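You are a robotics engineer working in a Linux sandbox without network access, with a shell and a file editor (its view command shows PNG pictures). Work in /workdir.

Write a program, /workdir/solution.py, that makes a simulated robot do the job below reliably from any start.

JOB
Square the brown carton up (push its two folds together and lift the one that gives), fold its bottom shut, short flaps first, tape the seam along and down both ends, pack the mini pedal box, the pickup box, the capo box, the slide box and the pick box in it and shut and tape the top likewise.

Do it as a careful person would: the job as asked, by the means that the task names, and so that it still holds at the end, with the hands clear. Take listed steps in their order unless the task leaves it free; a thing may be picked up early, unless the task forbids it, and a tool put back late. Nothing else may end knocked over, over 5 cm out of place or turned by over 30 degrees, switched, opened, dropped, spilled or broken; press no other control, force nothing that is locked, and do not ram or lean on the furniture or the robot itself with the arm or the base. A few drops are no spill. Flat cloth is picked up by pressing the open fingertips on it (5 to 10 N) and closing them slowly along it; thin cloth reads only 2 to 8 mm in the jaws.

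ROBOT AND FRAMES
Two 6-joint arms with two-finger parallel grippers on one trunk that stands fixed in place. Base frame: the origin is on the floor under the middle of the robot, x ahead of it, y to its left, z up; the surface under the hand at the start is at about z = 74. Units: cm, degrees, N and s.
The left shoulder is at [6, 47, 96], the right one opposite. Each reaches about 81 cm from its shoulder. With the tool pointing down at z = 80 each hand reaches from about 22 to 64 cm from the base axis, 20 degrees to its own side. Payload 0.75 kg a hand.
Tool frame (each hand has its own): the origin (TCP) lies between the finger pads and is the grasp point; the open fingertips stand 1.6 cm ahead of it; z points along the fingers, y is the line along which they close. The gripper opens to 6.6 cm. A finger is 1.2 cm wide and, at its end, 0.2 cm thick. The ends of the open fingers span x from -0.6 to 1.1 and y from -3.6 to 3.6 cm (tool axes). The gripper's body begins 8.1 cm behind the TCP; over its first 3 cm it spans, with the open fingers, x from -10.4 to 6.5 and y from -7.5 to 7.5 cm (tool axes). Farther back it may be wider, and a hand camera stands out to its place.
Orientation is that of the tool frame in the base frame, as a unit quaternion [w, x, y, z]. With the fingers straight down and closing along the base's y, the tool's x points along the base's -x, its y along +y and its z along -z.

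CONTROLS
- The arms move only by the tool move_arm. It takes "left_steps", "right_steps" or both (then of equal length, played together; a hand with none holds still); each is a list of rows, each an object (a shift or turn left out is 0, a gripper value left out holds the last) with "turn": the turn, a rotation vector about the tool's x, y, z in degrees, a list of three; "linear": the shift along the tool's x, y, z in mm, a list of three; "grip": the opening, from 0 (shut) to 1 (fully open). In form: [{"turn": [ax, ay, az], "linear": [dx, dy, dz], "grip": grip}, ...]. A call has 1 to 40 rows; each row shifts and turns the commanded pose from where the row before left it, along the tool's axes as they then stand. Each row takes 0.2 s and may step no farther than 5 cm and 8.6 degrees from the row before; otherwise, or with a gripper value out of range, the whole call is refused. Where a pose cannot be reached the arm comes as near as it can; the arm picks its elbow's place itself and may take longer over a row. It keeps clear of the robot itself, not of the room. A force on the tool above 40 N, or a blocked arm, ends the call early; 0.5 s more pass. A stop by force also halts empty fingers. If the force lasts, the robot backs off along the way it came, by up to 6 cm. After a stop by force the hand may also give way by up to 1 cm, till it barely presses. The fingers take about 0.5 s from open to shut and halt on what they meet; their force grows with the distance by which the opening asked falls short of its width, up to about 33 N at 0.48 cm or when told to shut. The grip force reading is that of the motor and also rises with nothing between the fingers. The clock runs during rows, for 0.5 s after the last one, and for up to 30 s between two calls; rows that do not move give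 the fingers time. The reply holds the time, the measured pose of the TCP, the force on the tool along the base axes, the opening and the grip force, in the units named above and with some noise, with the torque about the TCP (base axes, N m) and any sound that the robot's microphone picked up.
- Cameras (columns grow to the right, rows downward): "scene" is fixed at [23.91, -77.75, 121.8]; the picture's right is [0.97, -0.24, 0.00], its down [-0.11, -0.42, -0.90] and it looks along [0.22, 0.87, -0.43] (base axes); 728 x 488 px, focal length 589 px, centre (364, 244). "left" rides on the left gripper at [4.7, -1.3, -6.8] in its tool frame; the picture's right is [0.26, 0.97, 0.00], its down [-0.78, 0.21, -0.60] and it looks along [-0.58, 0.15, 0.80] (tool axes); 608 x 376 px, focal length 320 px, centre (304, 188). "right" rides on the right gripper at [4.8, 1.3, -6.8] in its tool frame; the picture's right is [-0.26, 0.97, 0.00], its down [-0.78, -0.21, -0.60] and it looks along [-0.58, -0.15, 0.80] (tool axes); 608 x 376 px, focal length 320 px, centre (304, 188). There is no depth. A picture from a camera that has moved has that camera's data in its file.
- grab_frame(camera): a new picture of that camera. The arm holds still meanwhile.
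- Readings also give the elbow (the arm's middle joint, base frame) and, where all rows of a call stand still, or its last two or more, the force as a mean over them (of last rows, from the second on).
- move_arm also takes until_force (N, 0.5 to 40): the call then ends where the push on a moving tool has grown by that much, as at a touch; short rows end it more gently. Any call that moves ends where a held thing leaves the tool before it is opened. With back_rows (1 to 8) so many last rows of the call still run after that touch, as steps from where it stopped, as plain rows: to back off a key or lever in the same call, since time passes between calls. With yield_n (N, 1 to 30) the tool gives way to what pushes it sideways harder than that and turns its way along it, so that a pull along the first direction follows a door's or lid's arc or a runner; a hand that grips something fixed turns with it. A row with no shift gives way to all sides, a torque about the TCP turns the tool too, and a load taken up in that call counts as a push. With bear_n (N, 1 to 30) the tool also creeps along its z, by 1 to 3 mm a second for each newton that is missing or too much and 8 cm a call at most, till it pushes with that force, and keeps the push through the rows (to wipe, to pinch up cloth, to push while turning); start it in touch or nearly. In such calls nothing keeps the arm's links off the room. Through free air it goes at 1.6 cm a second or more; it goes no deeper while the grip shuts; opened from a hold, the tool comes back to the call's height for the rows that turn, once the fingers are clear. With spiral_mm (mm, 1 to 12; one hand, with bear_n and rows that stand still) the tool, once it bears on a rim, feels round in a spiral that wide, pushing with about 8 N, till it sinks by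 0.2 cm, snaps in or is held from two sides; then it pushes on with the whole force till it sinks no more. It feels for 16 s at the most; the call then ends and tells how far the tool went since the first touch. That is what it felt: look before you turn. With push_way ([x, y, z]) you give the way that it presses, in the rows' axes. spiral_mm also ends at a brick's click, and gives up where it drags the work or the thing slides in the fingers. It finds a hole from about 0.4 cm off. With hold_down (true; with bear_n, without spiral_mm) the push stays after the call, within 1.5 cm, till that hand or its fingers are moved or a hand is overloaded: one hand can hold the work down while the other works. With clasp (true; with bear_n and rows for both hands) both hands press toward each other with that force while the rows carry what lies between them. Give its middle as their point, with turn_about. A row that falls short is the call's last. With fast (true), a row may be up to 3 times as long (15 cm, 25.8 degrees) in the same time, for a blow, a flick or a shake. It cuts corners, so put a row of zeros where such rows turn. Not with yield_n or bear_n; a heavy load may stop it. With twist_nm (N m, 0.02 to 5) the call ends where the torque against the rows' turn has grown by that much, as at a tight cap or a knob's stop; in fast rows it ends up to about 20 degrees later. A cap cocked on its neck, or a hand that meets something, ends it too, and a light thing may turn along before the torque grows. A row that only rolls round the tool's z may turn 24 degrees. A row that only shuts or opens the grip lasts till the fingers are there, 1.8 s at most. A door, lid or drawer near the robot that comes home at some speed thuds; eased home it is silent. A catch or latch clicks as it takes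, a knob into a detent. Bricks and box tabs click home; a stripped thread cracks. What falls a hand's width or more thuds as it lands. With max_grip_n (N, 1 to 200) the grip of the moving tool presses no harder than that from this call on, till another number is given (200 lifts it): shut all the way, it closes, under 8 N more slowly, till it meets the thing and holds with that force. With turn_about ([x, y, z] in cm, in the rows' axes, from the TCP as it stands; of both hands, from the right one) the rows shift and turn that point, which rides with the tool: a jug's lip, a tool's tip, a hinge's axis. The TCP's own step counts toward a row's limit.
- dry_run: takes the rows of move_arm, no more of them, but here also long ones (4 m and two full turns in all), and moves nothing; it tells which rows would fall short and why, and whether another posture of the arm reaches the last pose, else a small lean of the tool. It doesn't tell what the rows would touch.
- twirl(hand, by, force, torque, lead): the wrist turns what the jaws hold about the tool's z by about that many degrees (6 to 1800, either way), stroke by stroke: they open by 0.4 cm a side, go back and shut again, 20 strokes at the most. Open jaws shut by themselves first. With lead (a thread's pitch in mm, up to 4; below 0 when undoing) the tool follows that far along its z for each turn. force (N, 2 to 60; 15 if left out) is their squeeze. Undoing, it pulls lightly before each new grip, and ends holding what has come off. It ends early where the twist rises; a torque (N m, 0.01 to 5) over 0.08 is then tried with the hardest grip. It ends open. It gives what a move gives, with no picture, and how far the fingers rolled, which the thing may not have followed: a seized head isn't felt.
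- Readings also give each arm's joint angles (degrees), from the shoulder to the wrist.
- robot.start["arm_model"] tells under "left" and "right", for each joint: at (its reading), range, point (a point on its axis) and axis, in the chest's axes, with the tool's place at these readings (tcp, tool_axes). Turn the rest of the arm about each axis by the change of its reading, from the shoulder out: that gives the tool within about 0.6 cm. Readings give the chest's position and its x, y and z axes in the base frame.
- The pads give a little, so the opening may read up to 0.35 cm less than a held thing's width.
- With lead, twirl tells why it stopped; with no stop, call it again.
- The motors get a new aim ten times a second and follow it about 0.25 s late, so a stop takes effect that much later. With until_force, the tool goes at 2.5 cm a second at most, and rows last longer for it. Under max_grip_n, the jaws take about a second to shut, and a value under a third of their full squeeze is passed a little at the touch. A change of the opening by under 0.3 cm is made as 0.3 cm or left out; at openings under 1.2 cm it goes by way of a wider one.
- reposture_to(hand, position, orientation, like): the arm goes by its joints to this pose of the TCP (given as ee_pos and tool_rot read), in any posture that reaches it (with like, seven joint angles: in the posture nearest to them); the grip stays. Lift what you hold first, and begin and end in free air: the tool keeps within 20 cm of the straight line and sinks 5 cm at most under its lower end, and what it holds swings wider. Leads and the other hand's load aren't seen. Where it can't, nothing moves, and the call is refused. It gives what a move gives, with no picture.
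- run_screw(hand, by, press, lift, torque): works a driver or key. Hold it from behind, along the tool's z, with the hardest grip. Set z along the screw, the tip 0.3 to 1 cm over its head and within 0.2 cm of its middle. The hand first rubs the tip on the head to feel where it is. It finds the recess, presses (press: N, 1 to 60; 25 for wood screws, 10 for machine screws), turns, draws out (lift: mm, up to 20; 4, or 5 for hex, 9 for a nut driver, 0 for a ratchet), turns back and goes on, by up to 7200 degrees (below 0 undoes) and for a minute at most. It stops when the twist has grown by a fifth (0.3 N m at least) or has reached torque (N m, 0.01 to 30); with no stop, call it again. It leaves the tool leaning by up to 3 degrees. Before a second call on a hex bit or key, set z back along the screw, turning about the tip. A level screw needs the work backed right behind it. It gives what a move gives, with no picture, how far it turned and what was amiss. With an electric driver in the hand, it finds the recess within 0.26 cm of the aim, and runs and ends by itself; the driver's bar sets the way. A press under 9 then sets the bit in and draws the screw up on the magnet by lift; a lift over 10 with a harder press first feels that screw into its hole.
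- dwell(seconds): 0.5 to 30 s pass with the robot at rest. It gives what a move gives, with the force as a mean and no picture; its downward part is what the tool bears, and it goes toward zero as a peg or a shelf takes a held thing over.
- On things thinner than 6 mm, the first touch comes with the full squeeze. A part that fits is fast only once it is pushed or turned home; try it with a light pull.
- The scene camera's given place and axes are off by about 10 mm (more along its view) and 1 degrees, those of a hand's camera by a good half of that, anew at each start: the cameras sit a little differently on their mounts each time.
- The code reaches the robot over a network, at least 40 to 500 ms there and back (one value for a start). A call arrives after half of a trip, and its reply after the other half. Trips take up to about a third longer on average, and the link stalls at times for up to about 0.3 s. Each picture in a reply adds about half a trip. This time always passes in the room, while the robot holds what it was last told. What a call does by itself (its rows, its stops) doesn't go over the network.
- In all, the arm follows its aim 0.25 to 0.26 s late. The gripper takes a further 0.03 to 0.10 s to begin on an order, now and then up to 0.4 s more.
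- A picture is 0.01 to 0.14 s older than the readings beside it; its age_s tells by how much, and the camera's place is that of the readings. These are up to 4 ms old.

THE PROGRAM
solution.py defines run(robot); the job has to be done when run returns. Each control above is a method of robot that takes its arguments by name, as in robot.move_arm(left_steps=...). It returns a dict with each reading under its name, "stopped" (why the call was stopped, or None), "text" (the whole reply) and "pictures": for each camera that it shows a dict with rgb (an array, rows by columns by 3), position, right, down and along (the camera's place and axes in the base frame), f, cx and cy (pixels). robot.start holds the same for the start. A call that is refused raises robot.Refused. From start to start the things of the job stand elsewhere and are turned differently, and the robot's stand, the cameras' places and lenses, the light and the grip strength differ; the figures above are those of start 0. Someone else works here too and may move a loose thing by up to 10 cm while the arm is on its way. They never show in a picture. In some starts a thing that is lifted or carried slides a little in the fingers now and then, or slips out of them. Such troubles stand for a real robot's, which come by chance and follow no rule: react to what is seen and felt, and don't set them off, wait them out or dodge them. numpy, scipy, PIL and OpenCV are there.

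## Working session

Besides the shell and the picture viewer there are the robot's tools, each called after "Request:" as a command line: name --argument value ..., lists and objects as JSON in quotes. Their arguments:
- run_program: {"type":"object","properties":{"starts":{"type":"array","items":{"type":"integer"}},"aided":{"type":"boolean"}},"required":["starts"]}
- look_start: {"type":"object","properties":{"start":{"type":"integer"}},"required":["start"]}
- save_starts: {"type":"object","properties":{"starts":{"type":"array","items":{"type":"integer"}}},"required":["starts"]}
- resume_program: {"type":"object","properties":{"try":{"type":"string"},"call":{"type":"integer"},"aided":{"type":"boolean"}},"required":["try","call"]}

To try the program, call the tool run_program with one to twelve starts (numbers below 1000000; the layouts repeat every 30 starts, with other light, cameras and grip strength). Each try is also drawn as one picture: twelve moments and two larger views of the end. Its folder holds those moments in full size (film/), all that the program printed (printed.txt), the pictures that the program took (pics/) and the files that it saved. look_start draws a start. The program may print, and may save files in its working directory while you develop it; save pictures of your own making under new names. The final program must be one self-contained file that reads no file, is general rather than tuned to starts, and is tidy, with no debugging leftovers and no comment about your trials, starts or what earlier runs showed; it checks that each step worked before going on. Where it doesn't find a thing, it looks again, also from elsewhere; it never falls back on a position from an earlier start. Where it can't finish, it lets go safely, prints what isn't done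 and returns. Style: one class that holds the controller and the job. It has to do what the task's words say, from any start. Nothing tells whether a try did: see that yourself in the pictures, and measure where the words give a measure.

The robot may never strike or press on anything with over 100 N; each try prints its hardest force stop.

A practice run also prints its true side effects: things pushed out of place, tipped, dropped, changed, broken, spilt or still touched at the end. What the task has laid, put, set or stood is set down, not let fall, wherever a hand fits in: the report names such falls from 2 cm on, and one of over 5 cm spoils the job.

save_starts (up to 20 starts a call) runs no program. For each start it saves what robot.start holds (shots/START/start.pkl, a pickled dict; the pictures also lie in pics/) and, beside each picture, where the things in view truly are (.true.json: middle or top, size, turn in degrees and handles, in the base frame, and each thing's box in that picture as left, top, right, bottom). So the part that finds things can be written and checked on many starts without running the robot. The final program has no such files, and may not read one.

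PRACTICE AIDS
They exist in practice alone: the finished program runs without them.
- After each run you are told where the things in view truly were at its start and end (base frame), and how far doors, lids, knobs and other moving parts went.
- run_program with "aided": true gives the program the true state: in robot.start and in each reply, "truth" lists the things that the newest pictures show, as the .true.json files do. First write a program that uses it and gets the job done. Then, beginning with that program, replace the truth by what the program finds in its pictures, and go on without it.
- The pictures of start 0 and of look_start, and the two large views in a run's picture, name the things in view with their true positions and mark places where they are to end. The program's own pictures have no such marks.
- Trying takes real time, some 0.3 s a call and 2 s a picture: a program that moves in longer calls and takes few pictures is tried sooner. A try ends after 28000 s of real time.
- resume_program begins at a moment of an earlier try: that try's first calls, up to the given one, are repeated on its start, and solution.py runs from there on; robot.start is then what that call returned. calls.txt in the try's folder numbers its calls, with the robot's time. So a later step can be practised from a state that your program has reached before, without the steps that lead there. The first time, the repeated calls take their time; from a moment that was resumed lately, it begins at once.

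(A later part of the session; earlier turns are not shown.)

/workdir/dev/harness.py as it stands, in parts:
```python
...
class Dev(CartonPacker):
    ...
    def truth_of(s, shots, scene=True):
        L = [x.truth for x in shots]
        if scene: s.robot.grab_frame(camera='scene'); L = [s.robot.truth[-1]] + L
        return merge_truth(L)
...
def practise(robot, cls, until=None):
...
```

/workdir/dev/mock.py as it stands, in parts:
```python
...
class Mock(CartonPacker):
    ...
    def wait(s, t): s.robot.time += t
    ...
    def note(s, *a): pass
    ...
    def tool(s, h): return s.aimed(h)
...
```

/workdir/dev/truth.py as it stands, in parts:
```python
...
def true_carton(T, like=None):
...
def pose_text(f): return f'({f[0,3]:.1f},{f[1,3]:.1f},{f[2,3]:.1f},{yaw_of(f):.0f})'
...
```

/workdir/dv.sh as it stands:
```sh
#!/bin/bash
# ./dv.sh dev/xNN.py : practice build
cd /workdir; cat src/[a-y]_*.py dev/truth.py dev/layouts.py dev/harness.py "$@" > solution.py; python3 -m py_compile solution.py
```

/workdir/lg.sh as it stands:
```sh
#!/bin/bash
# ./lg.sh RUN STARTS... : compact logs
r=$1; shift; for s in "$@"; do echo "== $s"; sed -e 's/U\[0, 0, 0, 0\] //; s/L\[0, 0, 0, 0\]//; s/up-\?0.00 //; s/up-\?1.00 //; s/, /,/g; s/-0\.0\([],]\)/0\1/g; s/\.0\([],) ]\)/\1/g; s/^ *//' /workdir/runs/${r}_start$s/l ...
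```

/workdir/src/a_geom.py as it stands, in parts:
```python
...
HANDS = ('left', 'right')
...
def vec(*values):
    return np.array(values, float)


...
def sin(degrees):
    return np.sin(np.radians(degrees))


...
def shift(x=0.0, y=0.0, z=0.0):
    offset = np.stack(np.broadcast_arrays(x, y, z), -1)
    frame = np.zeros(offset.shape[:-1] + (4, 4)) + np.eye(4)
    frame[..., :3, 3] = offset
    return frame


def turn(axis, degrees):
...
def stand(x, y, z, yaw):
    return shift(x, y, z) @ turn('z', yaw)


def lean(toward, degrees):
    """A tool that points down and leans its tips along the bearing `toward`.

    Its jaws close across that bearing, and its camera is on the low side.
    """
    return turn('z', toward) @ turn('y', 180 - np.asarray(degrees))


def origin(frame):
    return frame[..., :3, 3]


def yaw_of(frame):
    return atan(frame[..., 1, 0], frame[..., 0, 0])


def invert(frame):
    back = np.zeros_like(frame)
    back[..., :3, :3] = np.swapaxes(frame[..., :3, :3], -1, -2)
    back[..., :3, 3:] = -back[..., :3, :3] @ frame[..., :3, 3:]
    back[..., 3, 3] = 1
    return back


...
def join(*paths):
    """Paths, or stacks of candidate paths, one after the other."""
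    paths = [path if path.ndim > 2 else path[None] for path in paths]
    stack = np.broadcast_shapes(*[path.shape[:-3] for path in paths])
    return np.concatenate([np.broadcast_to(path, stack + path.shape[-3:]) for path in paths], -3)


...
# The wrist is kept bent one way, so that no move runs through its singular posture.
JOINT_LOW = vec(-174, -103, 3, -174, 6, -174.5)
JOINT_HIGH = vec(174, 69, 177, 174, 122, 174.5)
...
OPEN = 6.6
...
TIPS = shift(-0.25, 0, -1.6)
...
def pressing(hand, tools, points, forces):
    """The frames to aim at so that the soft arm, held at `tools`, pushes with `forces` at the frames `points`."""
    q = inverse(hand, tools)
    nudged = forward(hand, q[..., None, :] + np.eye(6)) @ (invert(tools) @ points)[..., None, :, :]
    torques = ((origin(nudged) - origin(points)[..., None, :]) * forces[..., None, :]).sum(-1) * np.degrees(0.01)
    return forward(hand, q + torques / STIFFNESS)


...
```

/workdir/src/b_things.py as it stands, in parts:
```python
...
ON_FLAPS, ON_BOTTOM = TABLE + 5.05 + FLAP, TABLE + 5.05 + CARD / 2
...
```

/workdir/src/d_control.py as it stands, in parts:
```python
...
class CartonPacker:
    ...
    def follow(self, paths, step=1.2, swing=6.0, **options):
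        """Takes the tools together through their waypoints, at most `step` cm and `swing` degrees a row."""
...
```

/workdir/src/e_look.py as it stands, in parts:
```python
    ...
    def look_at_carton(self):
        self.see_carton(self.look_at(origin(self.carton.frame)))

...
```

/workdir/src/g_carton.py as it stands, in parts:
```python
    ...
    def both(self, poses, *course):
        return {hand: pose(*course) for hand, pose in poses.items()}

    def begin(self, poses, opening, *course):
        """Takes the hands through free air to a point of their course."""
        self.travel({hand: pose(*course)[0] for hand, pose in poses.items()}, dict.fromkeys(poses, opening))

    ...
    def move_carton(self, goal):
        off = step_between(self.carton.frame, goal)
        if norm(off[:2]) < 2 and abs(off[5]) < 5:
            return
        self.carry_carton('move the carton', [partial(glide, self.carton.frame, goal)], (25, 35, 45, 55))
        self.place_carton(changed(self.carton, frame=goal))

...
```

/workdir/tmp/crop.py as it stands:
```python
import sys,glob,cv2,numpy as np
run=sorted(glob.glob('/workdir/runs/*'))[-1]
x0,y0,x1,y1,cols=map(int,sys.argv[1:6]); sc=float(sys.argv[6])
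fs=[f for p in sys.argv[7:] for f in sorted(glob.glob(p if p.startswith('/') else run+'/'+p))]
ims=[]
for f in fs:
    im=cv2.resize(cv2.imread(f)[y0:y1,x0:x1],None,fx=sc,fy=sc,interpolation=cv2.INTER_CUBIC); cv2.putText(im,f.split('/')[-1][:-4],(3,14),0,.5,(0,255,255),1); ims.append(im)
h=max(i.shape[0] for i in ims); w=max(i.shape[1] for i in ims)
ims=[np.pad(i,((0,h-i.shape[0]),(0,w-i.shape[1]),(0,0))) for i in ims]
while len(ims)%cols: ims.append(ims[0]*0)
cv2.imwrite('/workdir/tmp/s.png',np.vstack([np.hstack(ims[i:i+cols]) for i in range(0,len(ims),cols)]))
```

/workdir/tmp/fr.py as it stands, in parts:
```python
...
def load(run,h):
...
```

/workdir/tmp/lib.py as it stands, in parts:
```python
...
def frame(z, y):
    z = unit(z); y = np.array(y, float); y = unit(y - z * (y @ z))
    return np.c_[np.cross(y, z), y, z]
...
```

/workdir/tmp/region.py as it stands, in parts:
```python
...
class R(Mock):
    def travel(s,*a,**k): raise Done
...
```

```bash
cd /workdir && ./lg.sh 058 0; cat tmp/mock_all.txt | cut -c1-900
```

```text
== 0
210 laid roller [ 47.  -28.6 -15.4] e1 phi9 e [-0.2,0.1,-0.1] [0.4,-0.2,0.3] F [8,-8,-1] [4,0,5] (41.1,-14,87.1,-42) sh90 U[90,90,90,90] L[1,0,2,0]
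carton (41.1,-14,87.1,-42) sh90 U[90,90,90,90] L[1,0,1,0]
221 clasped e [-0.6,0.1,-0.2] [0.9,-1.4,-0.1] F [-11,20,3] [15,-4,-4] (41.6,-14.4,87.2,-42) sh90 U[90,90,90,90] L[1,0,1,0]
224 half e [0.3,0.1,1.7] [0.4,-0.5,-0.1] F [6,3,2] [10,-6,-9] (38.9,-7.9,86.9,-86) sh90 U[90,90,90,90] L[1,0,1,1]
0 ok 953s cpu11 room:2.0 room:2.0 place:2.0 place:2.0 place:2.0 (36.4,-21.0,74.6,-94) square:2.0 square:2.0 stand:1.7 (39.0,-14.5,87.1,-40) short:1.1 long:0.6 (39.0,-14.5,87.1,-40) gun:2.0 inhand:2.0 tape:1.5 tape:0.3 down:2.0 flip:2.4 (37.0,-10.0,79.2,-80) turn:1.9 (37.0,-16.0,79.2,-65) outshort:1.6 outlong:1.2 tow:1.6 (37.9,-26.0,79.2,-58) pedal:2.0 pedal:2.0 pickup:2.0 pickup:1.4 capo:2.0 capo:2.0 slide:2.0 slide:1.2 pick:2.0 pick:2.0 tow2:1.4 (37.0,-16.0,79.2,-61) short2:1.4 long2:0.6 drag2:1.8 (39.0,-14.5,79.2,-40) gun2:2.0 inhand2:2.0 tape2:1.5 tape2:0.4 down2:2.0
1 ok 942s cpu11 room:2.0 room:2.0 place:2.0 place:2.0 place:2.0 (39.8,-19.5,74.6,-84) square:2.0 square:2.0 stand:1.7 (39.0,-14.5,87.1,-40) short:1.1 long:0.6 (39.0,-14.5,87.1,-40) gun:2.0 inhand:2.0 tape:1.5 tape:0.3 down:1.8 flip:2.4 (37.0,-10.0,79.2,-80) turn:1.8 (38.0,-14.5,79.2,-60) outshort:2.0 outlong:0.5 tow:1.6 (39.0,-26.5,79.2,-54) pedal:2.0 pedal:2.0 pickup:2.0 pickup:1.4 capo:2.0 capo:2.0 slide:1.9 slide:1.2 pick:2.0 pick:2.0 tow2:1.4 (38.0,-14.5,79.2,-57) short2:1.6 long2:0.6 drag2:1.8 (39.0,-14.5,79.2,-40) gun2:1.8 inhand2:2.0 tape2:1.5 tape2:0.4 down2:1.8
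2 ok 930s cpu11 room:2.0 place:2.0 place:2.0 place:2.0 (37.0,-19.5,74.6,-90) square:2.0 square:2.0 stand:1.7 (37.0,-14.5,87.1,-40) short:1.1 long:0.5 (37.0,-14.5,87.1,-40) gun:1.7 inhand:2.0 tape:1.5 tape:0.4 down:2.0 flip:2.7 (37.0,-10.0,79.2,-80) turn:1.9 (37.0,-16.0,79.2,-60) outshort:1.7 outlong:1.2 tow:1.6 (37.0,-22.0,79.2,-58) pedal:2.0 pedal:2.0 pickup:2.0 pickup:0.8 capo:2.0 capo:1.7 slide:2.0 slide:1.2 pick:2.0 pick:1.7 tow2:1.6 (37.0,-16.0,79.2,-59) short2:1.4 long2:0.6 drag2:0.4 (37.0,-14.5,79.2,-40) gun2:2.0 inhand2:2.0 tape2:1.5 tape2:0.4 down2:1.7
3 ok 931s cpu11 room:2.0 room:2.0 place:2.0 place:2.0 place:2.0 (38.4,-19.5,74.6,-94) square:2.0 square:2.0 stand:1.7 (37.0,-14.5,87.1,-40) short:1.1 long:0.5 (37.0,-14.5,87.1,-40) gun:1.5 inhand:2.0 tape:1.5 tape:0.4 down:1.9 flip:2.7 (37.0,-10.0,79.2,-80) turn:1.9 (37.0,-16.0,79.2,-60) outshort:1.7 outlong:1.2 tow:1.6 (37.0,-24.0,79.2,-58) pedal:2.0 pedal:2.0 pickup:2.0 pickup:1.3 capo:2.0 capo:2.0 slide:2.0 slide:1.2 pick:2.0 pick:2.0 tow2:1.6 (37.0,-16.0,79.2,-59) short2:1.4 long2:0.6 drag2:0.4 (37.0,-14.5,79.2,-40) gun2:1.9 inhand2:2.0 tape2:1.5 tape2:0.4 down2:1.5
4 ok 942s cpu11 room:2.0 room:2.0 place:2.0 place:2.0 place:2.0 (39.8,-19.5,74.6,-84) square:2.0 square:2.0 stand:1.7 (37.0,-14.5,87.1,-40) short:1.1 long:0.5 (37.0,-14.5,87.1,-40) gun:2.0 inhand:2.0 tape:1.5 tape:0.4 down:2.0 flip:2.7 (37.0,-10.0,79.2,-80) turn:1.9 (37.0,-16.0,79.2,-60) outshort:1.7 outlong:1.2 tow:1.6 (37.0,-24.0,79.2,-58) pedal:2.0 pedal:2.0 pickup:2.0 pickup:1.2 capo:1.9 capo:2.0 slide:1.8 slide:1.2 pick:2.0 pick:2.0 tow2:1.6 (37.0,-16.0,79.2,-59) short2:1.4 long2:0.6 drag2:0.4 (37.0,-14.5,79.2,-40) gun2:2.0 inhand2:2.0 tape2:1.5 tape2:0.4 down2:2.0
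5 TROUBLE outshort: there is no room to bend the flaps [982, 711, 44, 228] 337s cpu6 room:2.0 room:2.0 place:2.0 place:2.0 place:2.0 (38.5,-21.0,74.6,-94) square:2.0 square:2.0 stand:1.7 (37.0,-14.5,87.1,-40) short:1.1 long:0.5 (37.0,-14.5,87.1,-40) gun:2.0 inhand:2.0 tape:1.5 tape:0.4 down:2.0 flip:2.8 (37.0,-16.0,79.2,-80) (37.0,-16.0,79.2,-80) outshort:-6.0 {l:table@1b2=-5.4 l:slack@2[-45,92,11,-48,101,116]=-5.3 l:carton@2b33=-1.3 r:table@1b2=-6.0 r:carton@3b48=-1.5}
6 ok 970s cpu12 room:2.0 room:2.0 place:2.0 place:2.0 place:2.0 (36.4,-28.5,74.6,-94) square:2.0 square:2.0 stand:1.7 (37.0,-14.5,87.1,-40) short:1.1 long:0.5 (37.0,-14.5,87.1,-40) gun:2.0 inhand:2.0 tape:1.5 tape:0.4 down:2.0 flip:2.2 (37.0,-22.0,79.2,-95) turn:2.4 (37.0,-16.0,79.2,-60) outshort:1.7 outlong:1.2 tow:1.6 (37.0,-28.0,79.2,-57) pedal:2.0 pedal:2.0 pickup:2.0 pickup:1.4 capo:2.0 capo:2.0 slide:2.0 slide:1.2 pick:2.0 pick:2.0 tow2:1.4 (37.0,-16.0,79.2,-58) short2:1.4 long2:0.6 drag2:0.4 (37.0,-14.5,79.2,-40) gun2:2.0 inhand2:2.0 tape2:1.5 tape2:0.4 down2:2.0
7 TROUBLE outshort: there is no room to bend the flaps [982, 711, 44, 228] 335s cpu6 room:2.0 room:2.0 place:2.0 place:2.0 place:2.0 (36.4,-22.5,74.6,-94) square:2.0 square:2.0 stand:1.7 (37.0,-14.5,87.1,-40) short:1.1 long:0.5 (37.0,-14.5,87.1,-40) gun:2.0 inhand:2.0 tape:1.5 tape:0.4 down:1.9 flip:3.1 (37.0,-16.0,79.2,-80) (37.0,-16.0,79.2,-80) outshort:-6.0 {l:table@1b2=-5.4 l:slack@2[-45,92,11,-48,101,116]=-5.3 l:carton@2b33=-1.3 r:table@1b2=-6.0 r:carton@3b48=-1.5}
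8 TROUBLE outshort: there is no room to bend the flaps [982, 711, 44, 228] 343s cpu5 room:2.0 room:2.0 place:2.0 place:2.0 place:2.0 (35.0,-19.5,74.6,-90) square:2.0 square:2.0 stand:1.7 (35.0,-16.0,87.1,-50) short:1.1 long:0.6 (35.0,-16.0,87.1,-50) gun:2.0 inhand:2.0 tape:1.5 tape:0.4 down:2.0 flip:2.8 (37.0,-16.0,79.2,-80) (37.0,-16.0,79.2,-80) outshort:-6.0 {l:table@1b2=-5.4 l:slack@2[-45,92,11,-48,101,116]=-5.3 l:carton@2b33=-1.3 r:table@1b2=-6.0 r:carton@3b48=-1.5}
9 ok 960s cpu11 room:2.0 room:2.0 place:2.0 place:2.0 place:2.0 (37.0,-30.0,74.6,-90) square:2.0 square:2.0 stand:1.7 (37.0,-14.5,87.1,-40) short:1.1 long:0.5 (37.0,-14.5,87.1,-40) gun:2.0 inhand:2.0 tape:1.5 tape:0.4 down:2.0 flip:2.2 (37.0,-22.0,79.2,-80) turn:2.4 (37.0,-16.0,79.2,-60) outshort:1.7 outlong:1.2 tow:1.6 (37.0,-26.0,79.2,-57) pedal:2.0 pedal:2.0 pickup:2.0 pickup:1.4 capo:2.0 capo:2.0 slide:2.0 slide:1.2 pick:2.0 pick:2.0 tow2:1.4 (37.0,-16.0,79.2,-59) short2:1.4 long2:0.6 drag2:0.4 (37.0,-14.5,79.2,-40) gun2:2.0 inhand2:2.0 tape2:1.5 tape2:0.4 down2:2.0
10 ok 963s cpu12 room:2.0 room:2.0 place:2.0 place:2.0 place:2.0 (37.2,-25.5,74.6,-89) square:2.0 square:2.0 stand:1.7 (37.0,-14.5,87.1,-40) short:1.1 long:0.5 (37.0,-14.5,87.1,-40) gun:2.0 inhand:2.0 tape:1.5 tape:0.4 down:2.0 flip:2.2 (37.0,-22.0,79.2,-80) turn:2.4 (37.0,-16.0,79.2,-60) outshort:1.7 outlong:1.2 tow:1.6 (37.7,-24.0,79.2,-56) pedal:2.0 pedal:2.0 pickup:2.0 pickup:1.4 capo:2.0 capo:2.0 slide:2.0 slide:1.2 pick:2.0 pick:2.0 tow2:1.4 (37.0,-16.0,79.2,-57) short2:1.4 long2:0.6 drag2:0.4 (37.0,-14.5,79.2,-40) gun2:2.0 inhand2:2.0 tape2:1.5 tape2:0.4 down2:2.0
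11 ok 920s cpu11 room:2.0 place:2.0 place:2.0 place:2.0 (37.0,-19.5,74.6,-90) square:2.0 square:2.0 stand:1.7 (37.0,-14.5,87.1,-40) short:1.1 long:0.5 (37.0,-14.5,87.1,-40) gun:1.6 inhand:2.0 tape:1.5 tape:0.4 down:2.0 flip:2.7 (37.0,-10.0,79.2,-80) turn:1.9 (37.0,-16.0,79.2,-60) outshort:1.7 outlong:1.2 tow:1.6 (37.0,-24.0,79.2,-58) pedal:2.0 pedal:2.0 pickup:2.0 pickup:1.3 capo:2.0 capo:2.0 slide:2.0 slide:1.2 pick:2.0 pick:2.0 tow2:1.6 (37.0,-16.0,79.2,-59) short2:1.4 long2:0.6 drag2:0.4 (37.0,-14.5,79.2,-40) gun2:2.0 inhand2:2.0 tape2:1.5 tape2:0.4 down2:1.6
12 TROUBLE outshort: there is no room to bend the flaps [982, 711, 44, 228] 332s cpu5 room:2.0 place:2.0 place:2.0 place:2.0 (34.9,-33.0,74.6,-91) square:2.0 square:1.8 stand:1.7 (37.0,-14.5,87.1,-40) short:1.1 long:0.5 (37.0,-14.5,87.1,-40) gun:2.0 inhand:2.0 tape:1.5 tape:0.4 down:2.0 flip:3.1 (37.0,-16.0,79.2,-80) (37.0,-16.0,79.2,-80) outshort:-6.0 {l:table@1b2=-5.4 l:slack@2[-45,92,11,-48,101,116]=-5.3 l:pick box@3b23=-1.9 r:table@1b2=-6.0 r:carton@3b48=-1.5}
13 ok 946s cpu11 room:2.0 room:2.0 place:2.0 place:2.0 place:2.0 (37.0,-21.0,74.6,-90) square:2.0 square:2.0 stand:1.7 (37.0,-14.5,87.1,-40) short:1.1 long:0.5 (37.0,-14.5,87.1,-40) gun:1.7 inhand:2.0 tape:1.5 tape:0.4 down:2.0 flip:2.7 (37.0,-10.0,79.2,-80) turn:1.9 (37.0,-16.0,79.2,-60) outshort:1.7 outlong:1.2 tow:1.6 (37.0,-20.0,79.2,-59) pedal:2.0 pedal:2.0 pickup:2.0 pickup:1.2 capo:2.0 capo:2.0 slide:2.0 slide:1.2 pick:2.0 pick:2.0 tow2:1.6 (37.0,-16.0,79.2,-59) short2:1.4 long2:0.6 drag2:1.1 (37.0,-14.5,79.2,-45) gun2:2.0 inhand2:2.0 tape2:1.5 tape2:0.4 down2:1.5
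14 ok 922s cpu10 room:2.0 place:2.0 place:2.0 place:2.0 (37.0,-19.5,74.6,-90) square:2.0 square:2.0 stand:1.7 (37.0,-14.5,87.1,-40) short:1.1 long:0.5 (37.0,-14.5,87.1,-40) gun:2.0 inhand:2.0 tape:1.5 tape:0.4 down:2.0 flip:2.7 (37.0,-10.0,79.2,-80) turn:1.9 (37.0,-16.0,79.2,-60) outshort:1.7 outlong:1.2 tow:1.6 (37.0,-22.0,79.2,-58) pedal:1.7 pedal:2.0 pickup:2.0 pickup:0.8 capo:2.0 capo:1.7 slide:2.0 slide:1.2 pick:2.0 pick:1.7 tow2:1.6 (37.0,-16.0,79.2,-59) short2:1.4 long2:0.6 drag2:0.4 (37.0,-14.5,79.2,-40) gun2:2.0 inhand2:2.0 tape2:1.5 tape2:0.4 down2:2.0
15 TROUBLE outshort: there is no room to bend the flaps [982, 711, 44, 228] 331s cpu5 room:2.0 room:2.0 place:2.0 place:2.0 place:2.0 (37.0,-21.0,74.6,-90) square:2.0 square:2.0 stand:1.7 (38.0,-14.5,87.1,-40) short:1.1 long:0.6 (38.0,-14.5,87.1,-40) gun:2.0 inhand:2.0 tape:1.5 tape:0.3 down:2.0 flip:3.1 (37.0,-16.0,79.2,-80) (37.0,-16.0,79.2,-80) outshort:-6.0 {l:table@1b2=-5.4 l:slack@2[-45,92,11,-48,101,116]=-5.3 l:carton@2b33=-1.3 r:table@1b2=-6.0 r:carton@3b48=-1.5}
16 TROUBLE outshort: there is no room to bend the flaps [982, 711, 44, 228] 335s cpu5 room:2.0 room:2.0 place:2.0 place:2.0 place:2.0 (35.8,-25.5,74.6,-84) square:2.0 square:2.0 stand:1.7 (35.0,-14.5,87.1,-40) short:1.1 long:0.6 (35.0,-14.5,87.1,-40) gun:2.0 inhand:2.0 tape:1.5 tape:0.6 down:2.0 flip:2.0 (37.0,-16.0,79.2,-80) (37.0,-16.0,79.2,-80) outshort:-6.0 {l:table@1b2=-5.4 l:slack@2[-45,92,11,-48,101,116]=-5.3 l:carton@2b33=-1.3 r:table@1b2=-6.0 r:carton@3b48=-1.5}
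17 ok 951s cpu11 room:2.0 room:2.0 place:2.0 place:2.0 place:2.0 (37.0,-19.5,74.6,-90) square:2.0 square:2.0 stand:1.7 (37.0,-14.5,87.1,-40) short:1.1 long:0.5 (37.0,-14.5,87.1,-40) gun:1.9 inhand:2.0 tape:1.5 tape:0.4 down:2.0 flip:2.7 (37.0,-10.0,79.2,-80) turn:1.9 (37.0,-16.0,79.2,-60) outshort:1.7 outlong:1.2 tow:1.6 (37.0,-20.0,79.2,-59) pedal:2.0 pedal:2.0 pickup:2.0 pickup:1.2 capo:2.0 capo:2.0 slide:2.0 slide:1.2 pick:2.0 pick:2.0 tow2:1.6 (37.0,-16.0,79.2,-59) short2:1.4 long2:0.6 drag2:0.4 (37.0,-14.5,79.2,-40) gun2:2.0 inhand2:2.0 tape2:1.5 tape2:0.4 down2:2.0
18 TROUBLE tape: there is no room to hold the carton [809, 809, 44, 228] 233s cpu5 room:1.4 place:1.4 place:2.0 place:1.4 (34.4,-36.0,74.6,-94) square:1.4 square:1.1 stand:1.7 (34.0,-19.0,87.1,-50) short:0.8 long:0.6 drag:2.8 (37.0,-20.5,87.1,-40) gun:2.0 inhand:2.0 tape:1.5 tape:-0.1 {r:carton@4b149=0.6 apart@2=-0.1}
19 ok 924s cpu10 room:2.0 place:2.0 place:2.0 place:2.0 (39.8,-19.5,74.6,-84) square:2.0 square:2.0 stand:1.7 (38.0,-14.5,87.1,-40) short:1.1 long:0.6 (38.0,-14.5,87.1,-40) gun:2.0 inhand:2.0 tape:1.5 tape:0.3 down:2.0 flip:2.7 (37.0,-10.0,79.2,-80) turn:1.9 (37.0,-16.0,79.2,-60) outshort:1.7 outlong:1.2 tow:1.6 (37.7,-24.0,79.2,-56) pedal:2.0 pedal:2.0 pickup:2.0 pickup:1.2 capo:2.0 capo:2.0 slide:2.0 slide:1.2 pick:2.0 pick:2.0 tow2:1.4 (37.0,-16.0,79.2,-57) short2:1.4 long2:0.6 drag2:1.0 (38.0,-14.5,79.2,-40) gun2:2.0 inhand2:2.0 tape2:1.5 tape2:0.4 down2:2.0
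```

View /workdir/runs/058_start0/film.png

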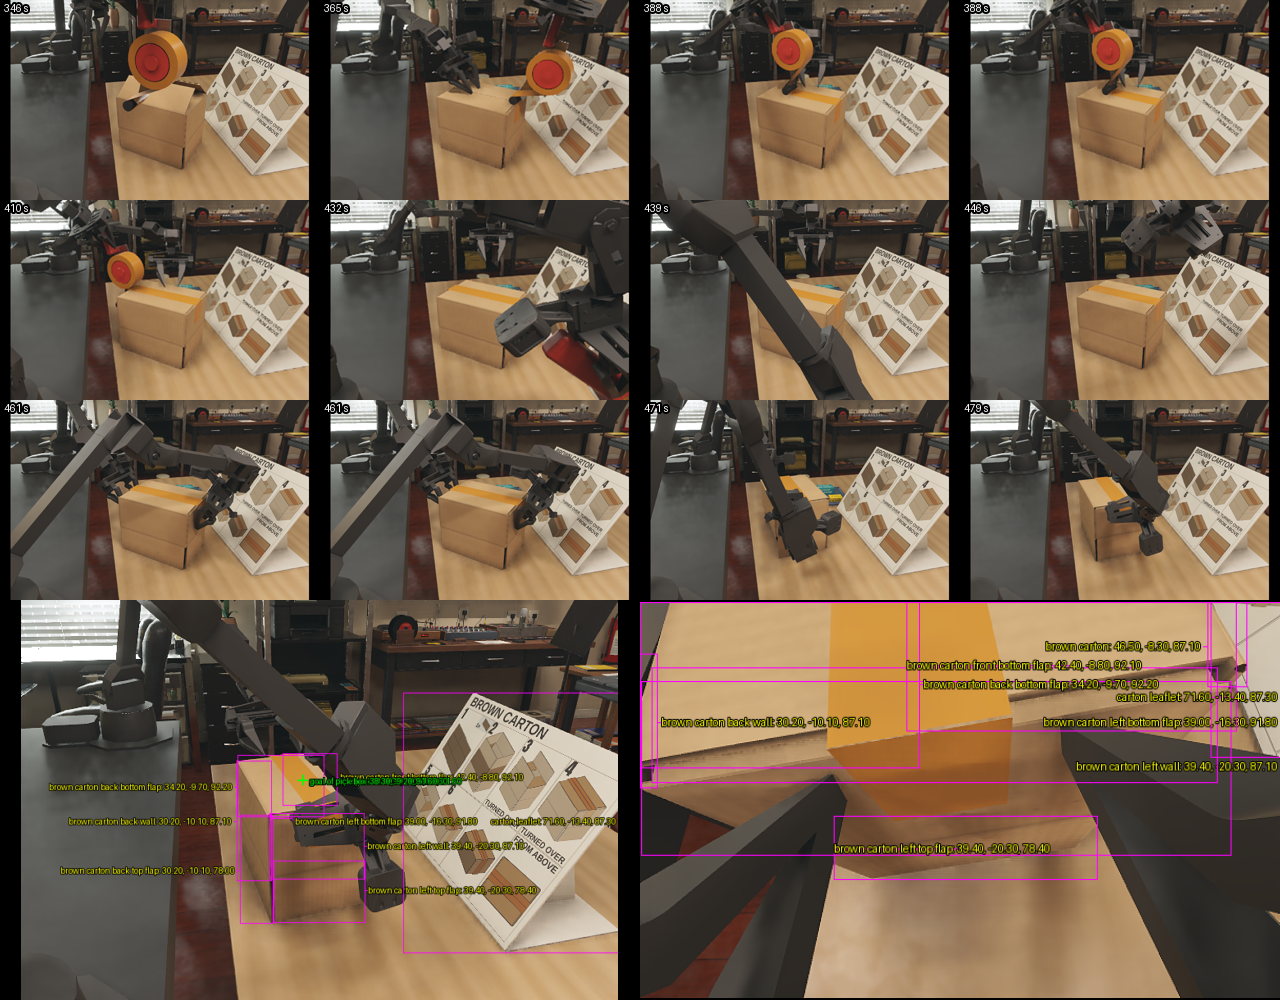

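```bash
cd /workdir && ls runs/058_start0/pics/*.png | xargs -n1 basename | tr '\n' ' '; tail -12 runs/058_start0/calls.txt | cut -c1-160; python3 tmp/crop.py 170 90 500 400 2 2 $(ls runs/058_start0/pics/*scene.png | tail -2 | sed 's/^/\/workdir\//')
```

```text
250_scene.png 254_left.png 255_right.png 256_scene.png 261_scene.png 264_scene.png 214 445.6 s grab_frame
215 445.8 s grab_frame
216 446.1 s grab_frame
217 447.3 s dwell
218 456.5 s move_arm
219 458.5 s move_arm
220 460.4 s move_arm
221 460.6 s grab_frame
222 469.3 s move_arm
223 471.0 s move_arm
224 471.2 s grab_frame
225 478.6 s move_arm
```

View /workdir/tmp/s.png

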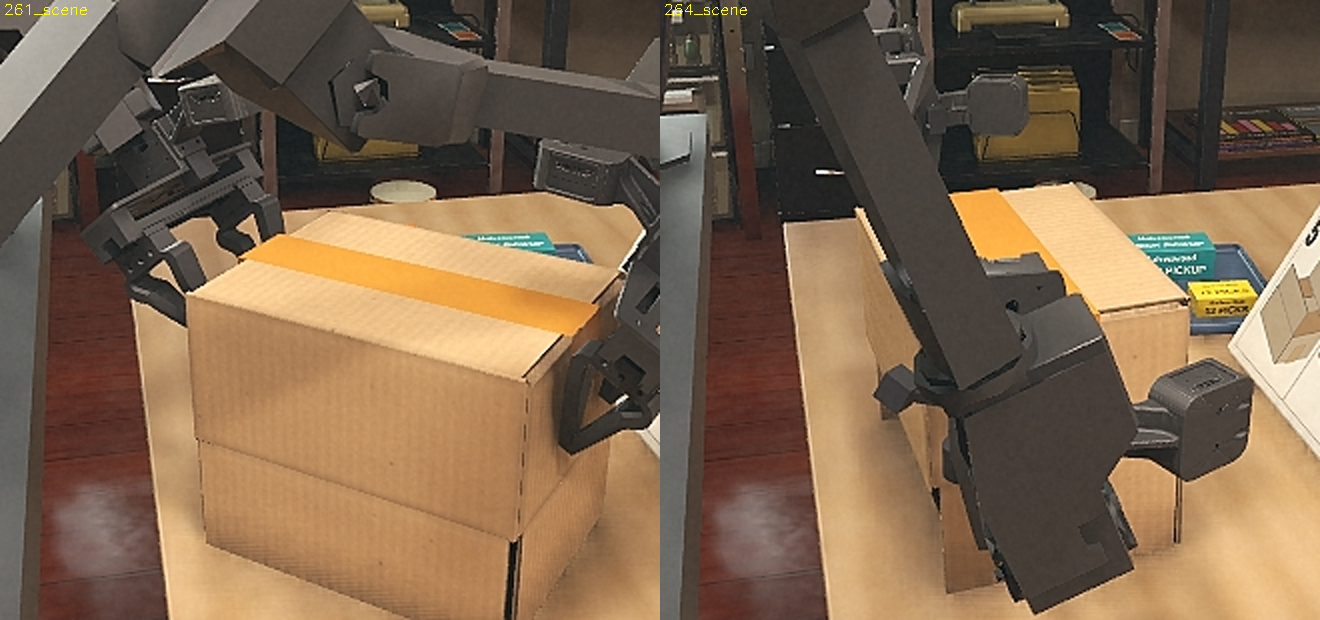

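```bash
cd /workdir && cat > dev/x2.py <<'EOF'
class Halt(Trouble): pass
class X(Dev):
    NOTES = 'all'
    def plan(s, purpose, *a, **k):
        p = super().plan(purpose, *a, **k)
        if purpose != 'turn the carton over': return p
        way = p['left'].args[1]; print([[np.ravel(x)[0] for x in q.args[2:]] for q in p.values()], way.args)
        def sq(F, up):
            t = s.both(p, 0, 0, vec(*up))
            return {h: pressing(h, t[h], t[h] @ invert(TIPS), f * way(0.)[:3, 0]) for h, f in zip(HANDS, (F, -F))}
        def tips():
            c = true_carton(s.truth_of([]), s.carton)
            return [origin(invert(c.frame) @ s.tool(h) @ shift(.25, y, 1.6)) for h in HANDS for y in (3.4, -3.4)]
        s.begin(p, OPEN, 0, 3, 6)
        s.follow(s.both(p, 0, vec(3, 0.5)), step=1.5, rest=1); s.note('near', *tips())
        for F in (8, 12, 16):
            s.follow(sq(F, [0]), step=.5, rest=2); s.note('clasped', F, *tips())
            s.follow(sq(F, [0, 1.5]), step=.7, rest=1); s.note('up1.5', *tips())
            s.follow(sq(F, [1.5, 3]), step=.7, rest=1); s.note('up3', *tips())
            s.wait(2); s.note('later', *tips())
            s.follow(sq(F, [3, 0]), step=.7, rest=1)
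        s.follow(s.both(p, 0, vec(.5, 3)), free=True); s.note('free', *tips())
        raise Halt('done')
def run(robot): practise(robot, X)
EOF
./dv.sh dev/x2.py; cut -c1-70 tmp/mock_all.txt | grep -v " ok "
```

```text
5 TROUBLE outshort: there is no room to bend the flaps [982, 711, 44, 
7 TROUBLE outshort: there is no room to bend the flaps [982, 711, 44, 
8 TROUBLE outshort: there is no room to bend the flaps [982, 711, 44, 
12 TROUBLE outshort: there is no room to bend the flaps [982, 711, 44,
15 TROUBLE outshort: there is no room to bend the flaps [982, 711, 44,
16 TROUBLE outshort: there is no room to bend the flaps [982, 711, 44,
18 TROUBLE tape: there is no room to hold the carton [809, 809, 44, 22
21 TROUBLE tape2: there is no room to hold the carton [809, 809, 44, 2
23 TROUBLE outshort: there is no room to bend the flaps [982, 711, 44,
24 TROUBLE outshort: there is no room to bend the flaps [982, 711, 44,
```

Request:
resume_program --try "058_start0" --call 217 --aided true

```text
start 0: the program ran to its end; ended at 497 s after 46 calls; force stops 0; side effects: none; picture: runs/059_start0/film.png
truly, at the start (base frame, cm): brown carton middle [43.8, -6.6, 74.2], turned -98.0 degrees; mini pedal box middle [48.1, 26.8, 76.6], turned -7.0 degrees; brown carton inside top [39.4, -6.0, 82.3], turned -98.0 degrees; pickup box middle [62.0, 25.0, 76.0], turned -7.0 degrees; capo box middle [44.0, 18.0, 75.6], turned -9.0 degrees; slide box middle [54.7, 16.7, 76.0], turned -9.0 degrees; pick box middle [64.4, 15.5, 75.4], turned -6.0 degrees; brown carton front bottom flap middle [34.8, -5.3, 74.2], turned to 0.0 degrees (shut 90.0, open 0.0); brown carton left bottom flap middle [35.6, -2.4, 74.8], turned to 0.0 degrees (shut 90.0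, open 0.0); brown carton back bottom flap middle [32.5, -21.2, 75.1], turned to 0.0 degrees (shut 90.0, open 0.0); brown carton left wall middle [44.2, -3.7, 74.8], turned to 2.0 degrees (shut 90.0, open 0.0); brown carton back wall middle [41.5, -22.5, 75.1], turned to 178.0 degrees (shut 90.0, open 0.0); brown carton right bottom flap middle [32.4, -24.2, 74.5], turned to -0.0 degrees (shut 90.0, open 0.0); brown carton right wall middle [41.1, -25.5, 74.5], turned to 2.0 degrees (shut 90.0, open 0.0); brown carton left top flap middle [52.9, -4.9, 74.8], turned to 0.0 degrees (shut 90.0, open 0.0); brown carton front top flap middle [52.9, -8.0, 74.2], turned to 0.0 degrees (shut 90.0, open 0.0)
truly, at the end (base frame, cm): brown carton middle [46.9, -8.2, 87.1], turned 138.0 degrees; mini pedal box middle [48.1, 26.8, 76.6], turned -7.0 degrees; brown carton inside top [41.4, -14.3, 91.6], turned 138.0 degrees; pickup box middle [62.0, 25.0, 76.0], turned -7.0 degrees; slide box middle [54.7, 16.7, 76.0], turned -9.0 degrees; pick box middle [64.4, 15.5, 75.4], turned -6.0 degrees; brown carton left wall middle [49.7, -21.8, 87.1], turned to 89.8 degrees (shut 90.0, open 0.0); brown carton left bottom flap middle [46.7, -19.1, 91.8], turned to 89.9 degrees (shut 90.0, open 0.0); brown carton right top flap middle [33.1, -6.8, 78.4], turned to 0.0 degrees (shut 90.0, open 0.0); brown carton left top flap middle [49.7, -21.8, 78.4], turned to 0.3 degrees (shut 90.0, open 0.0); brown carton front bottom flap middle [44.2, -11.3, 92.2], turned to 90.2 degrees (shut 90.0, open 0.0); brown carton back bottom flap middle [38.6, -17.4, 92.2], turned to 89.9 degrees (shut 90.0, open 0.0); brown carton back wall middle [35.9, -20.4, 87.1], turned to 90.2 degrees (shut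 90.0, open 0.0); brown carton front top flap middle [46.9, -8.3, 78.0], turned to 1.3 degrees (shut 90.0, open 0.0); brown carton back top flap middle [35.9, -20.4, 78.0], turned to -0.1 degrees (shut 90.0, open 0.0); carton leaflet middle [71.6, -13.4, 87.3], turned -90.0 degrees
truly, parts that move: brown carton front bottom flap turns from 90 (shut) to 0 (open) degrees: 0 at the start, 0 to 90.3 on the way, 90.2 at the end; brown carton left bottom flap turns from 90 (shut) to 0 (open) degrees: 0 at the start, 0 to 90.1 on the way, 89.9 at the end; brown carton back bottom flap turns from 90 (shut) to 0 (open) degrees: 0 at the start, 0 to 90.1 on the way, 89.9 at the end; brown carton left wall turns from 90 (shut) to 0 (open) degrees: 2 at the start, 2 to 89.9 on the way, 89.8 at the end; brown carton back wall turns from 90 (shut) to 0 (open) degrees: 178 at the start, 90.1 to 178 on the way, 90.2 at the end; brown carton right bottom flap turns from 90 (shut) to 0 (open) degrees: -0 at the start, -0 to -0 on the way, -0 at the end; brown carton right wall turns from 90 (shut) to 0 (open) degrees: 2 at the start, 2 to 2 on the way, 2 at the end; brown carton left top flap turns from 90 (shut) to 0 (open) degrees: 0 at the start, 0 to 0.3 on the way, 0.3 at the end
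resumed /workdir/runs/058_start0/ck_flip.pkl
[[np.float64(50.0), np.float64(0.0), np.float64(35.0), np.float64(0.0)], [np.float64(60.0), np.float64(0.0), np.float64(35.0), np.float64(0.0)]] (35, -8, -80)
TROUBLE in flip done 1232
end 496
```

```bash
cd /workdir && ./lg.sh 059 0 | sed 's/sh90.*//'
```

```text
== 0
221 near [-12.2   3.4  -1.2] [-12.2  -3.4  -1.2] [12.3 -3.4 -1.6] [12.3  3.4 -1.6] e [0.1,-0.1,0.3] [0,0.1,-0.1] F [-5,12,1] [22,6,-3] (41.1,-14,87.1,-42) 
224 clasped 8 [-12.2   3.2  -1.1] [-12.2  -3.6  -1.1] [11.3 -3.5 -1.7] [11.2  3.3 -1.7] e [-0.6,0.1,-0.4] [0.9,-1.3,-0.2] F [-12,19,4] [26,0,-2] (41.5,-14.4,87.2,-42) 
227 up1.5 [-12.2   3.3   0.3] [-12.2  -3.5   0.4] [11.3 -3.5 -0.1] [11.2  3.3 -0.2] e [-0.6,0,-0.4] [0.9,-1.4,-0.1] F [-7,8,-7] [9,-5,-7] (41.5,-14.4,87.1,-42) 
230 up3 [-12.2   3.1   1.9] [-12.1  -3.7   1.9] [11.3 -3.6  1.3] [11.2  3.2  1.2] e [-0.7,0,-0.3] [0.8,-1.4,-0.2] F [-7,6,-7] [5,-6,-7] (41.5,-14.4,87.1,-42) 
233 later [-12.2   3.2   2. ] [-12.2  -3.6   2.1] [11.3 -3.5  1.5] [11.2  3.3  1.5] e [-0.7,-0.1,-0.2] [0.9,-1.4,0] F [-7,5,-6] [8,-6,-6] (41.5,-14.4,87.2,-42) 
237 clasped 12 [-12.2   3.1  -1.1] [-12.2  -3.7  -1. ] [11.3 -3.7 -1.9] [11.2  3.1 -1.9] e [-1,0,-0.6] [1.4,-2.2,-0.3] F [-12,16,0] [8,-12,1] (41.6,-14.5,87.2,-42) 
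240 up1.5 [-12.2   2.9   0.3] [-12.2  -3.9   0.4] [11.3 -3.6 -0.2] [11.2  3.2 -0.2] e [-1.1,-0.1,-0.7] [1.4,-2.1,-0.1] F [-10,9,-8] [14,-8,-5] (41.6,-14.4,87.2,-43) 
243 up3 [-12.2   2.9   1.9] [-12.2  -3.9   1.9] [11.3 -3.6  1.2] [11.2  3.2  1.2] e [-1.1,-0.1,-0.7] [1.4,-2.2,-0.3] F [-10,9,-7] [9,-10,-7] (41.6,-14.4,87.2,-43) 
246 later [-12.2   3.    2. ] [-12.2  -3.9   2. ] [11.3 -3.6  1.4] [11.2  3.2  1.4] e [-1,-0.1,-0.5] [1.4,-2.2,-0.1] F [-10,7,-6] [14,-8,-6] (41.6,-14.4,87.2,-43) 
250 clasped 16 [-12.2   3.1  -1.3] [-12.1  -3.7  -1.2] [11.3 -3.9 -2. ] [11.2  2.9 -2.1] e [-1.4,0.1,-0.9] [1.7,-3,-0.4] F [-17,21,-1] [2,-19,0] (41.6,-14.5,87.4,-42) 
253 up1.5 [-12.2   3.2   0.2] [-12.1  -3.6   0.2] [11.3 -3.6 -0.2] [11.2  3.2 -0.3] e [-1.2,0,-1] [2,-2.9,-0.2] F [-14,13,-7] [14,-13,-7] (41.7,-14.6,87.3,-42) 
256 up3 [-12.2   3.1   1.9] [-12.2  -3.7   2. ] [11.3 -3.7  1.2] [11.2  3.1  1.1] e [-1.3,0,-0.8] [1.9,-3,-0.3] F [-13,12,-7] [13,-12,-7] (41.6,-14.5,87.3,-42) 
259 later [-12.2   3.1   2.1] [-12.1  -3.7   2.1] [11.3 -3.7  1.4] [11.2  3.1  1.3] e [-1.3,-0.1,-0.7] [1.9,-2.9,-0.2] F [-13,10,-7] [15,-13,-5] (41.7,-14.5,87.3,-42) 
263 free [-15.1   3.4  -1.4] [-15.1  -3.4  -1.4] [14.4 -3.5 -1.6] [14.4  3.4 -1.5] e [0.1,-0.1,0.1] [-0.1,0,0] F [4,-13,-4] [-21,-4,-1] (41.4,-14.3,87.1,-42) 
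```

```bash
cd /workdir && cat > dev/x2.py <<'EOF'
class Halt(Trouble): pass
class X(Dev):
    NOTES = ()
    def say(s, *a):
        T = s.truth_of([]); c = true_carton(T, s.carton)
        tips = [origin(invert(c.frame) @ s.tool(h) @ shift(.25, 0, 1.6)) for h in HANDS]
        print(*a, pose_text(c.frame), 'up%.2f miss%.2f' % (c.frame[2, 2], c.miss), 'L', np.round(c.lower), *tips, file=open('log.txt', 'a')); return c
    def turn_over(s):
        s.move_carton(stand(36, -8, ON_FLAPS, -90)); s.look_at_carton(); s.say('turned')
        for tilt, roll, opening in ((35, 0, OPEN), (20, 0, OPEN), (8, 0, OPEN), (20, 180, OPEN), (20, 0, 0)):
            c = s.say('before'); f = stand(*origin(c.frame), yaw_of(c.frame))
            def pose(end, gap, up): return shift(0, 0, up) @ f @ turn('z', end) @ shift(11.36 + .6 * sin(tilt) + gap, 0, 0) @ lean(180, 90 - tilt) @ turn('z', roll) @ TIPS
            p = {h: partial(pose, e) for h, e in zip(HANDS, (180, 0))}
            def sq(F, up):
                t = s.both(p, 0, vec(*up))
                return {h: pressing(h, t[h], t[h] @ invert(TIPS), g * f[:3, 0]) for h, g in zip(HANDS, (F, -F))}
            try:
                s.travel(s.both(p, 3, 0), dict.fromkeys(HANDS, opening)); s.follow(s.both(p, vec(.5), 0))
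                F = 10 if opening else 7
                s.follow(sq(F, [0]), step=.5, rest=1); s.say('clasped', tilt, roll, opening)
                s.follow(sq(F, [0, 3]), step=.7, rest=1); s.say('  up3')
                s.wait(2); s.say('  later')
                s.follow(sq(F, [3, 0]), step=.7, rest=1)
                s.follow(s.both(p, vec(.5, 3), 0), free=True)
            except Trouble as e: print(tilt, roll, e)
        raise Halt('done')
def run(robot): practise(robot, X)
EOF
./dv.sh dev/x2.py
```

```text
(no output)
```

Request:
resume_program --try "058_start0" --call 217 --aided true

```text
start 0: the program ran to its end; ended at 466 s after 4 calls; force stops 0; side effects: order carton right is still touched; order carton left is still touched; picture: runs/060_start0/film.png
truly, at the start (base frame, cm): brown carton middle [43.8, -6.6, 74.2], turned -98.0 degrees; mini pedal box middle [48.1, 26.8, 76.6], turned -7.0 degrees; brown carton inside top [39.4, -6.0, 82.3], turned -98.0 degrees; pickup box middle [62.0, 25.0, 76.0], turned -7.0 degrees; capo box middle [44.0, 18.0, 75.6], turned -9.0 degrees; slide box middle [54.7, 16.7, 76.0], turned -9.0 degrees; pick box middle [64.4, 15.5, 75.4], turned -6.0 degrees; brown carton front bottom flap middle [34.8, -5.3, 74.2], turned to 0.0 degrees (shut 90.0, open 0.0); brown carton left bottom flap middle [35.6, -2.4, 74.8], turned to 0.0 degrees (shut 90.0, open 0.0); brown carton back bottom flap middle [32.5, -21.2, 75.1], turned to 0.0 degrees (shut 90.0, open 0.0); brown carton left wall middle [44.2, -3.7, 74.8], turned to 2.0 degrees (shut 90.0, open 0.0); brown carton back wall middle [41.5, -22.5, 75.1], turned to 178.0 degrees (shut 90.0, open 0.0); brown carton right bottom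 flap middle [32.4, -24.2, 74.5], turned to -0.0 degrees (shut 90.0, open 0.0); brown carton right wall middle [41.1, -25.5, 74.5], turned to 2.0 degrees (shut 90.0, open 0.0); brown carton left top flap middle [52.9, -4.9, 74.8], turned to 0.0 degrees (shut 90.0, open 0.0); brown carton front top flap middle [52.9, -8.0, 74.2], turned to 0.0 degrees (shut 90.0, open 0.0)
truly, at the end (base frame, cm): brown carton middle [47.9, -7.5, 87.1], turned 114.0 degrees; brown carton inside top [40.5, -10.8, 91.6], turned 114.0 degrees; pickup box middle [62.0, 25.0, 76.0], turned -7.0 degrees; brown carton right wall middle [35.9, -0.6, 87.1], turned to 89.9 degrees (shut 90.0, open 0.0); brown carton left wall middle [45.0, -21.0, 87.1], turned to 89.9 degrees (shut 90.0, open 0.0); brown carton right bottom flap middle [37.5, -4.3, 91.8], turned to 90.0 degrees (shut 90.0, open 0.0); brown carton left bottom flap middle [43.4, -17.3, 91.8], turned to 90.0 degrees (shut 90.0, open 0.0); brown carton left top flap middle [45.0, -21.0, 78.4], turned to 0.3 degrees (shut 90.0, open 0.0); brown carton right top flap middle [35.9, -0.6, 78.4], turned to 0.0 degrees (shut 90.0, open 0.0); brown carton back bottom flap middle [36.7, -12.5, 92.2], turned to 90.1 degrees (shut 90.0, open 0.0); brown carton back wall middle [33.0, -14.2, 87.1], turned to 90.2 degrees (shut 90.0, open 0.0); brown carton front bottom flap middle [44.2, -9.1, 92.2], turned to 90.3 degrees (shut 90.0, open 0.0); brown carton back top flap middle [33.0, -14.2, 78.0], turned to -0.1 degrees (shut 90.0, open 0.0); brown carton front top flap middle [47.9, -7.5, 78.0], turned to 0.9 degrees (shut 90.0, open 0.0); carton leaflet middle [71.6, -13.4, 87.3], turned -90.0 degrees; red tape gun middle [43.7, -59.7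, 76.9], turned -9.0 degrees
truly, parts that move: brown carton front bottom flap turns from 90 (shut) to 0 (open) degrees: 0 at the start, 0 to 90.3 on the way, 90.3 at the end; brown carton left bottom flap turns from 90 (shut) to 0 (open) degrees: 0 at the start, 0 to 90.1 on the way, 90 at the end; brown carton back bottom flap turns from 90 (shut) to 0 (open) degrees: 0 at the start, 0 to 90.1 on the way, 90.1 at the end; brown carton left wall turns from 90 (shut) to 0 (open) degrees: 2 at the start, 2 to 89.9 on the way, 89.9 at the end; brown carton back wall turns from 90 (shut) to 0 (open) degrees: 178 at the start, 90.1 to 178 on the way, 90.2 at the end; brown carton right bottom flap turns from 90 (shut) to 0 (open) degrees: -0 at the start, -0 to 90.2 on the way, 90 at the end; brown carton right wall turns from 90 (shut) to 0 (open) degrees: 2 at the start, 2 to 89.9 on the way, 89.9 at the end; brown carton left top flap turns from 90 (shut) to 0 (open) degrees: 0 at the start, 0 to 0.3 on the way, 0.3 at the end
resumed /workdir/runs/058_start0/ck_flip.pkl
TROUBLE in flip a hand fell short of its aim 1214
end 466
```

```bash
cd /workdir && grep -v "^ *carton" runs/060_start0/log.txt
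```

```text
grep: runs/060_start0/log.txt: No such file or directory
```

```bash
cd /workdir && cat > tmp/mv.py <<'EOF'
import pickle,sys
st,M,e=pickle.load(open(f'/workdir/runs/{sys.argv[1]}/moves.pkl','rb'))
for n,name,k,o in M[-int(sys.argv[2]) if len(sys.argv)>2 else -1:]:
    print(n,name,{a:(len(b) if isinstance(b,list) else b) for a,b in k.items()}); print('\n'.join(l for l in o['text'].split('\n') if not l.startswith(('chest','left_ft','right_ft','left_tool','right_tool','time'))))
EOF
python3 tmp/mv.py 060_start0
```

```text
221 move_arm {'left_steps': 29, 'right_steps': 29}
left_ee_pos: [34.01, 0.17, 87.63]
left_wrist_force: [2.6, -1.3, -4.1]
left_grip_width: 6.59
left_finger_force: 0.1
left_joint angles: [57.8, 23.7, 0.0, 107.1, 51.1, 4.8, -58.8]
left_elbow: [15.31, 32.21, 121.1]
left hand out of reach, approached as far as the arm can: row 27 (row 27: the arm can't take that pose from this posture; short by 0.6 cm and 1.0 degrees)
right_ee_pos: [43.77, -23.05, 86.18]
right_wrist_force: [-1.2, -9.3, 2.5]
right_grip_width: 6.57
right_finger_force: 0.1
right_joint angles: [12.7, 34.5, 0.0, 93.7, 51.5, 75.0, -130.5]
right_elbow: [27.43, -42.21, 117.39]
left joints allow a turn about the tool's z of: [120.0, -250.0]
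right joints allow a turn about the tool's z of: [300.0, -40.0]
```

```bash
cd /workdir && sed -i 's/JOINT_LOW = vec(-174, -103, 3, -174, 6, -174.5)/JOINT_LOW = vec(-174, -103, 3, -174, 10, -174.5)/' src/a_geom.py && sed -i 's/stand(36, -8, ON_FLAPS, -90)/stand(35, -9, ON_FLAPS, -88)/' dev/x2.py && ./dv.sh dev/x2.py
```

```text
(no output)
```

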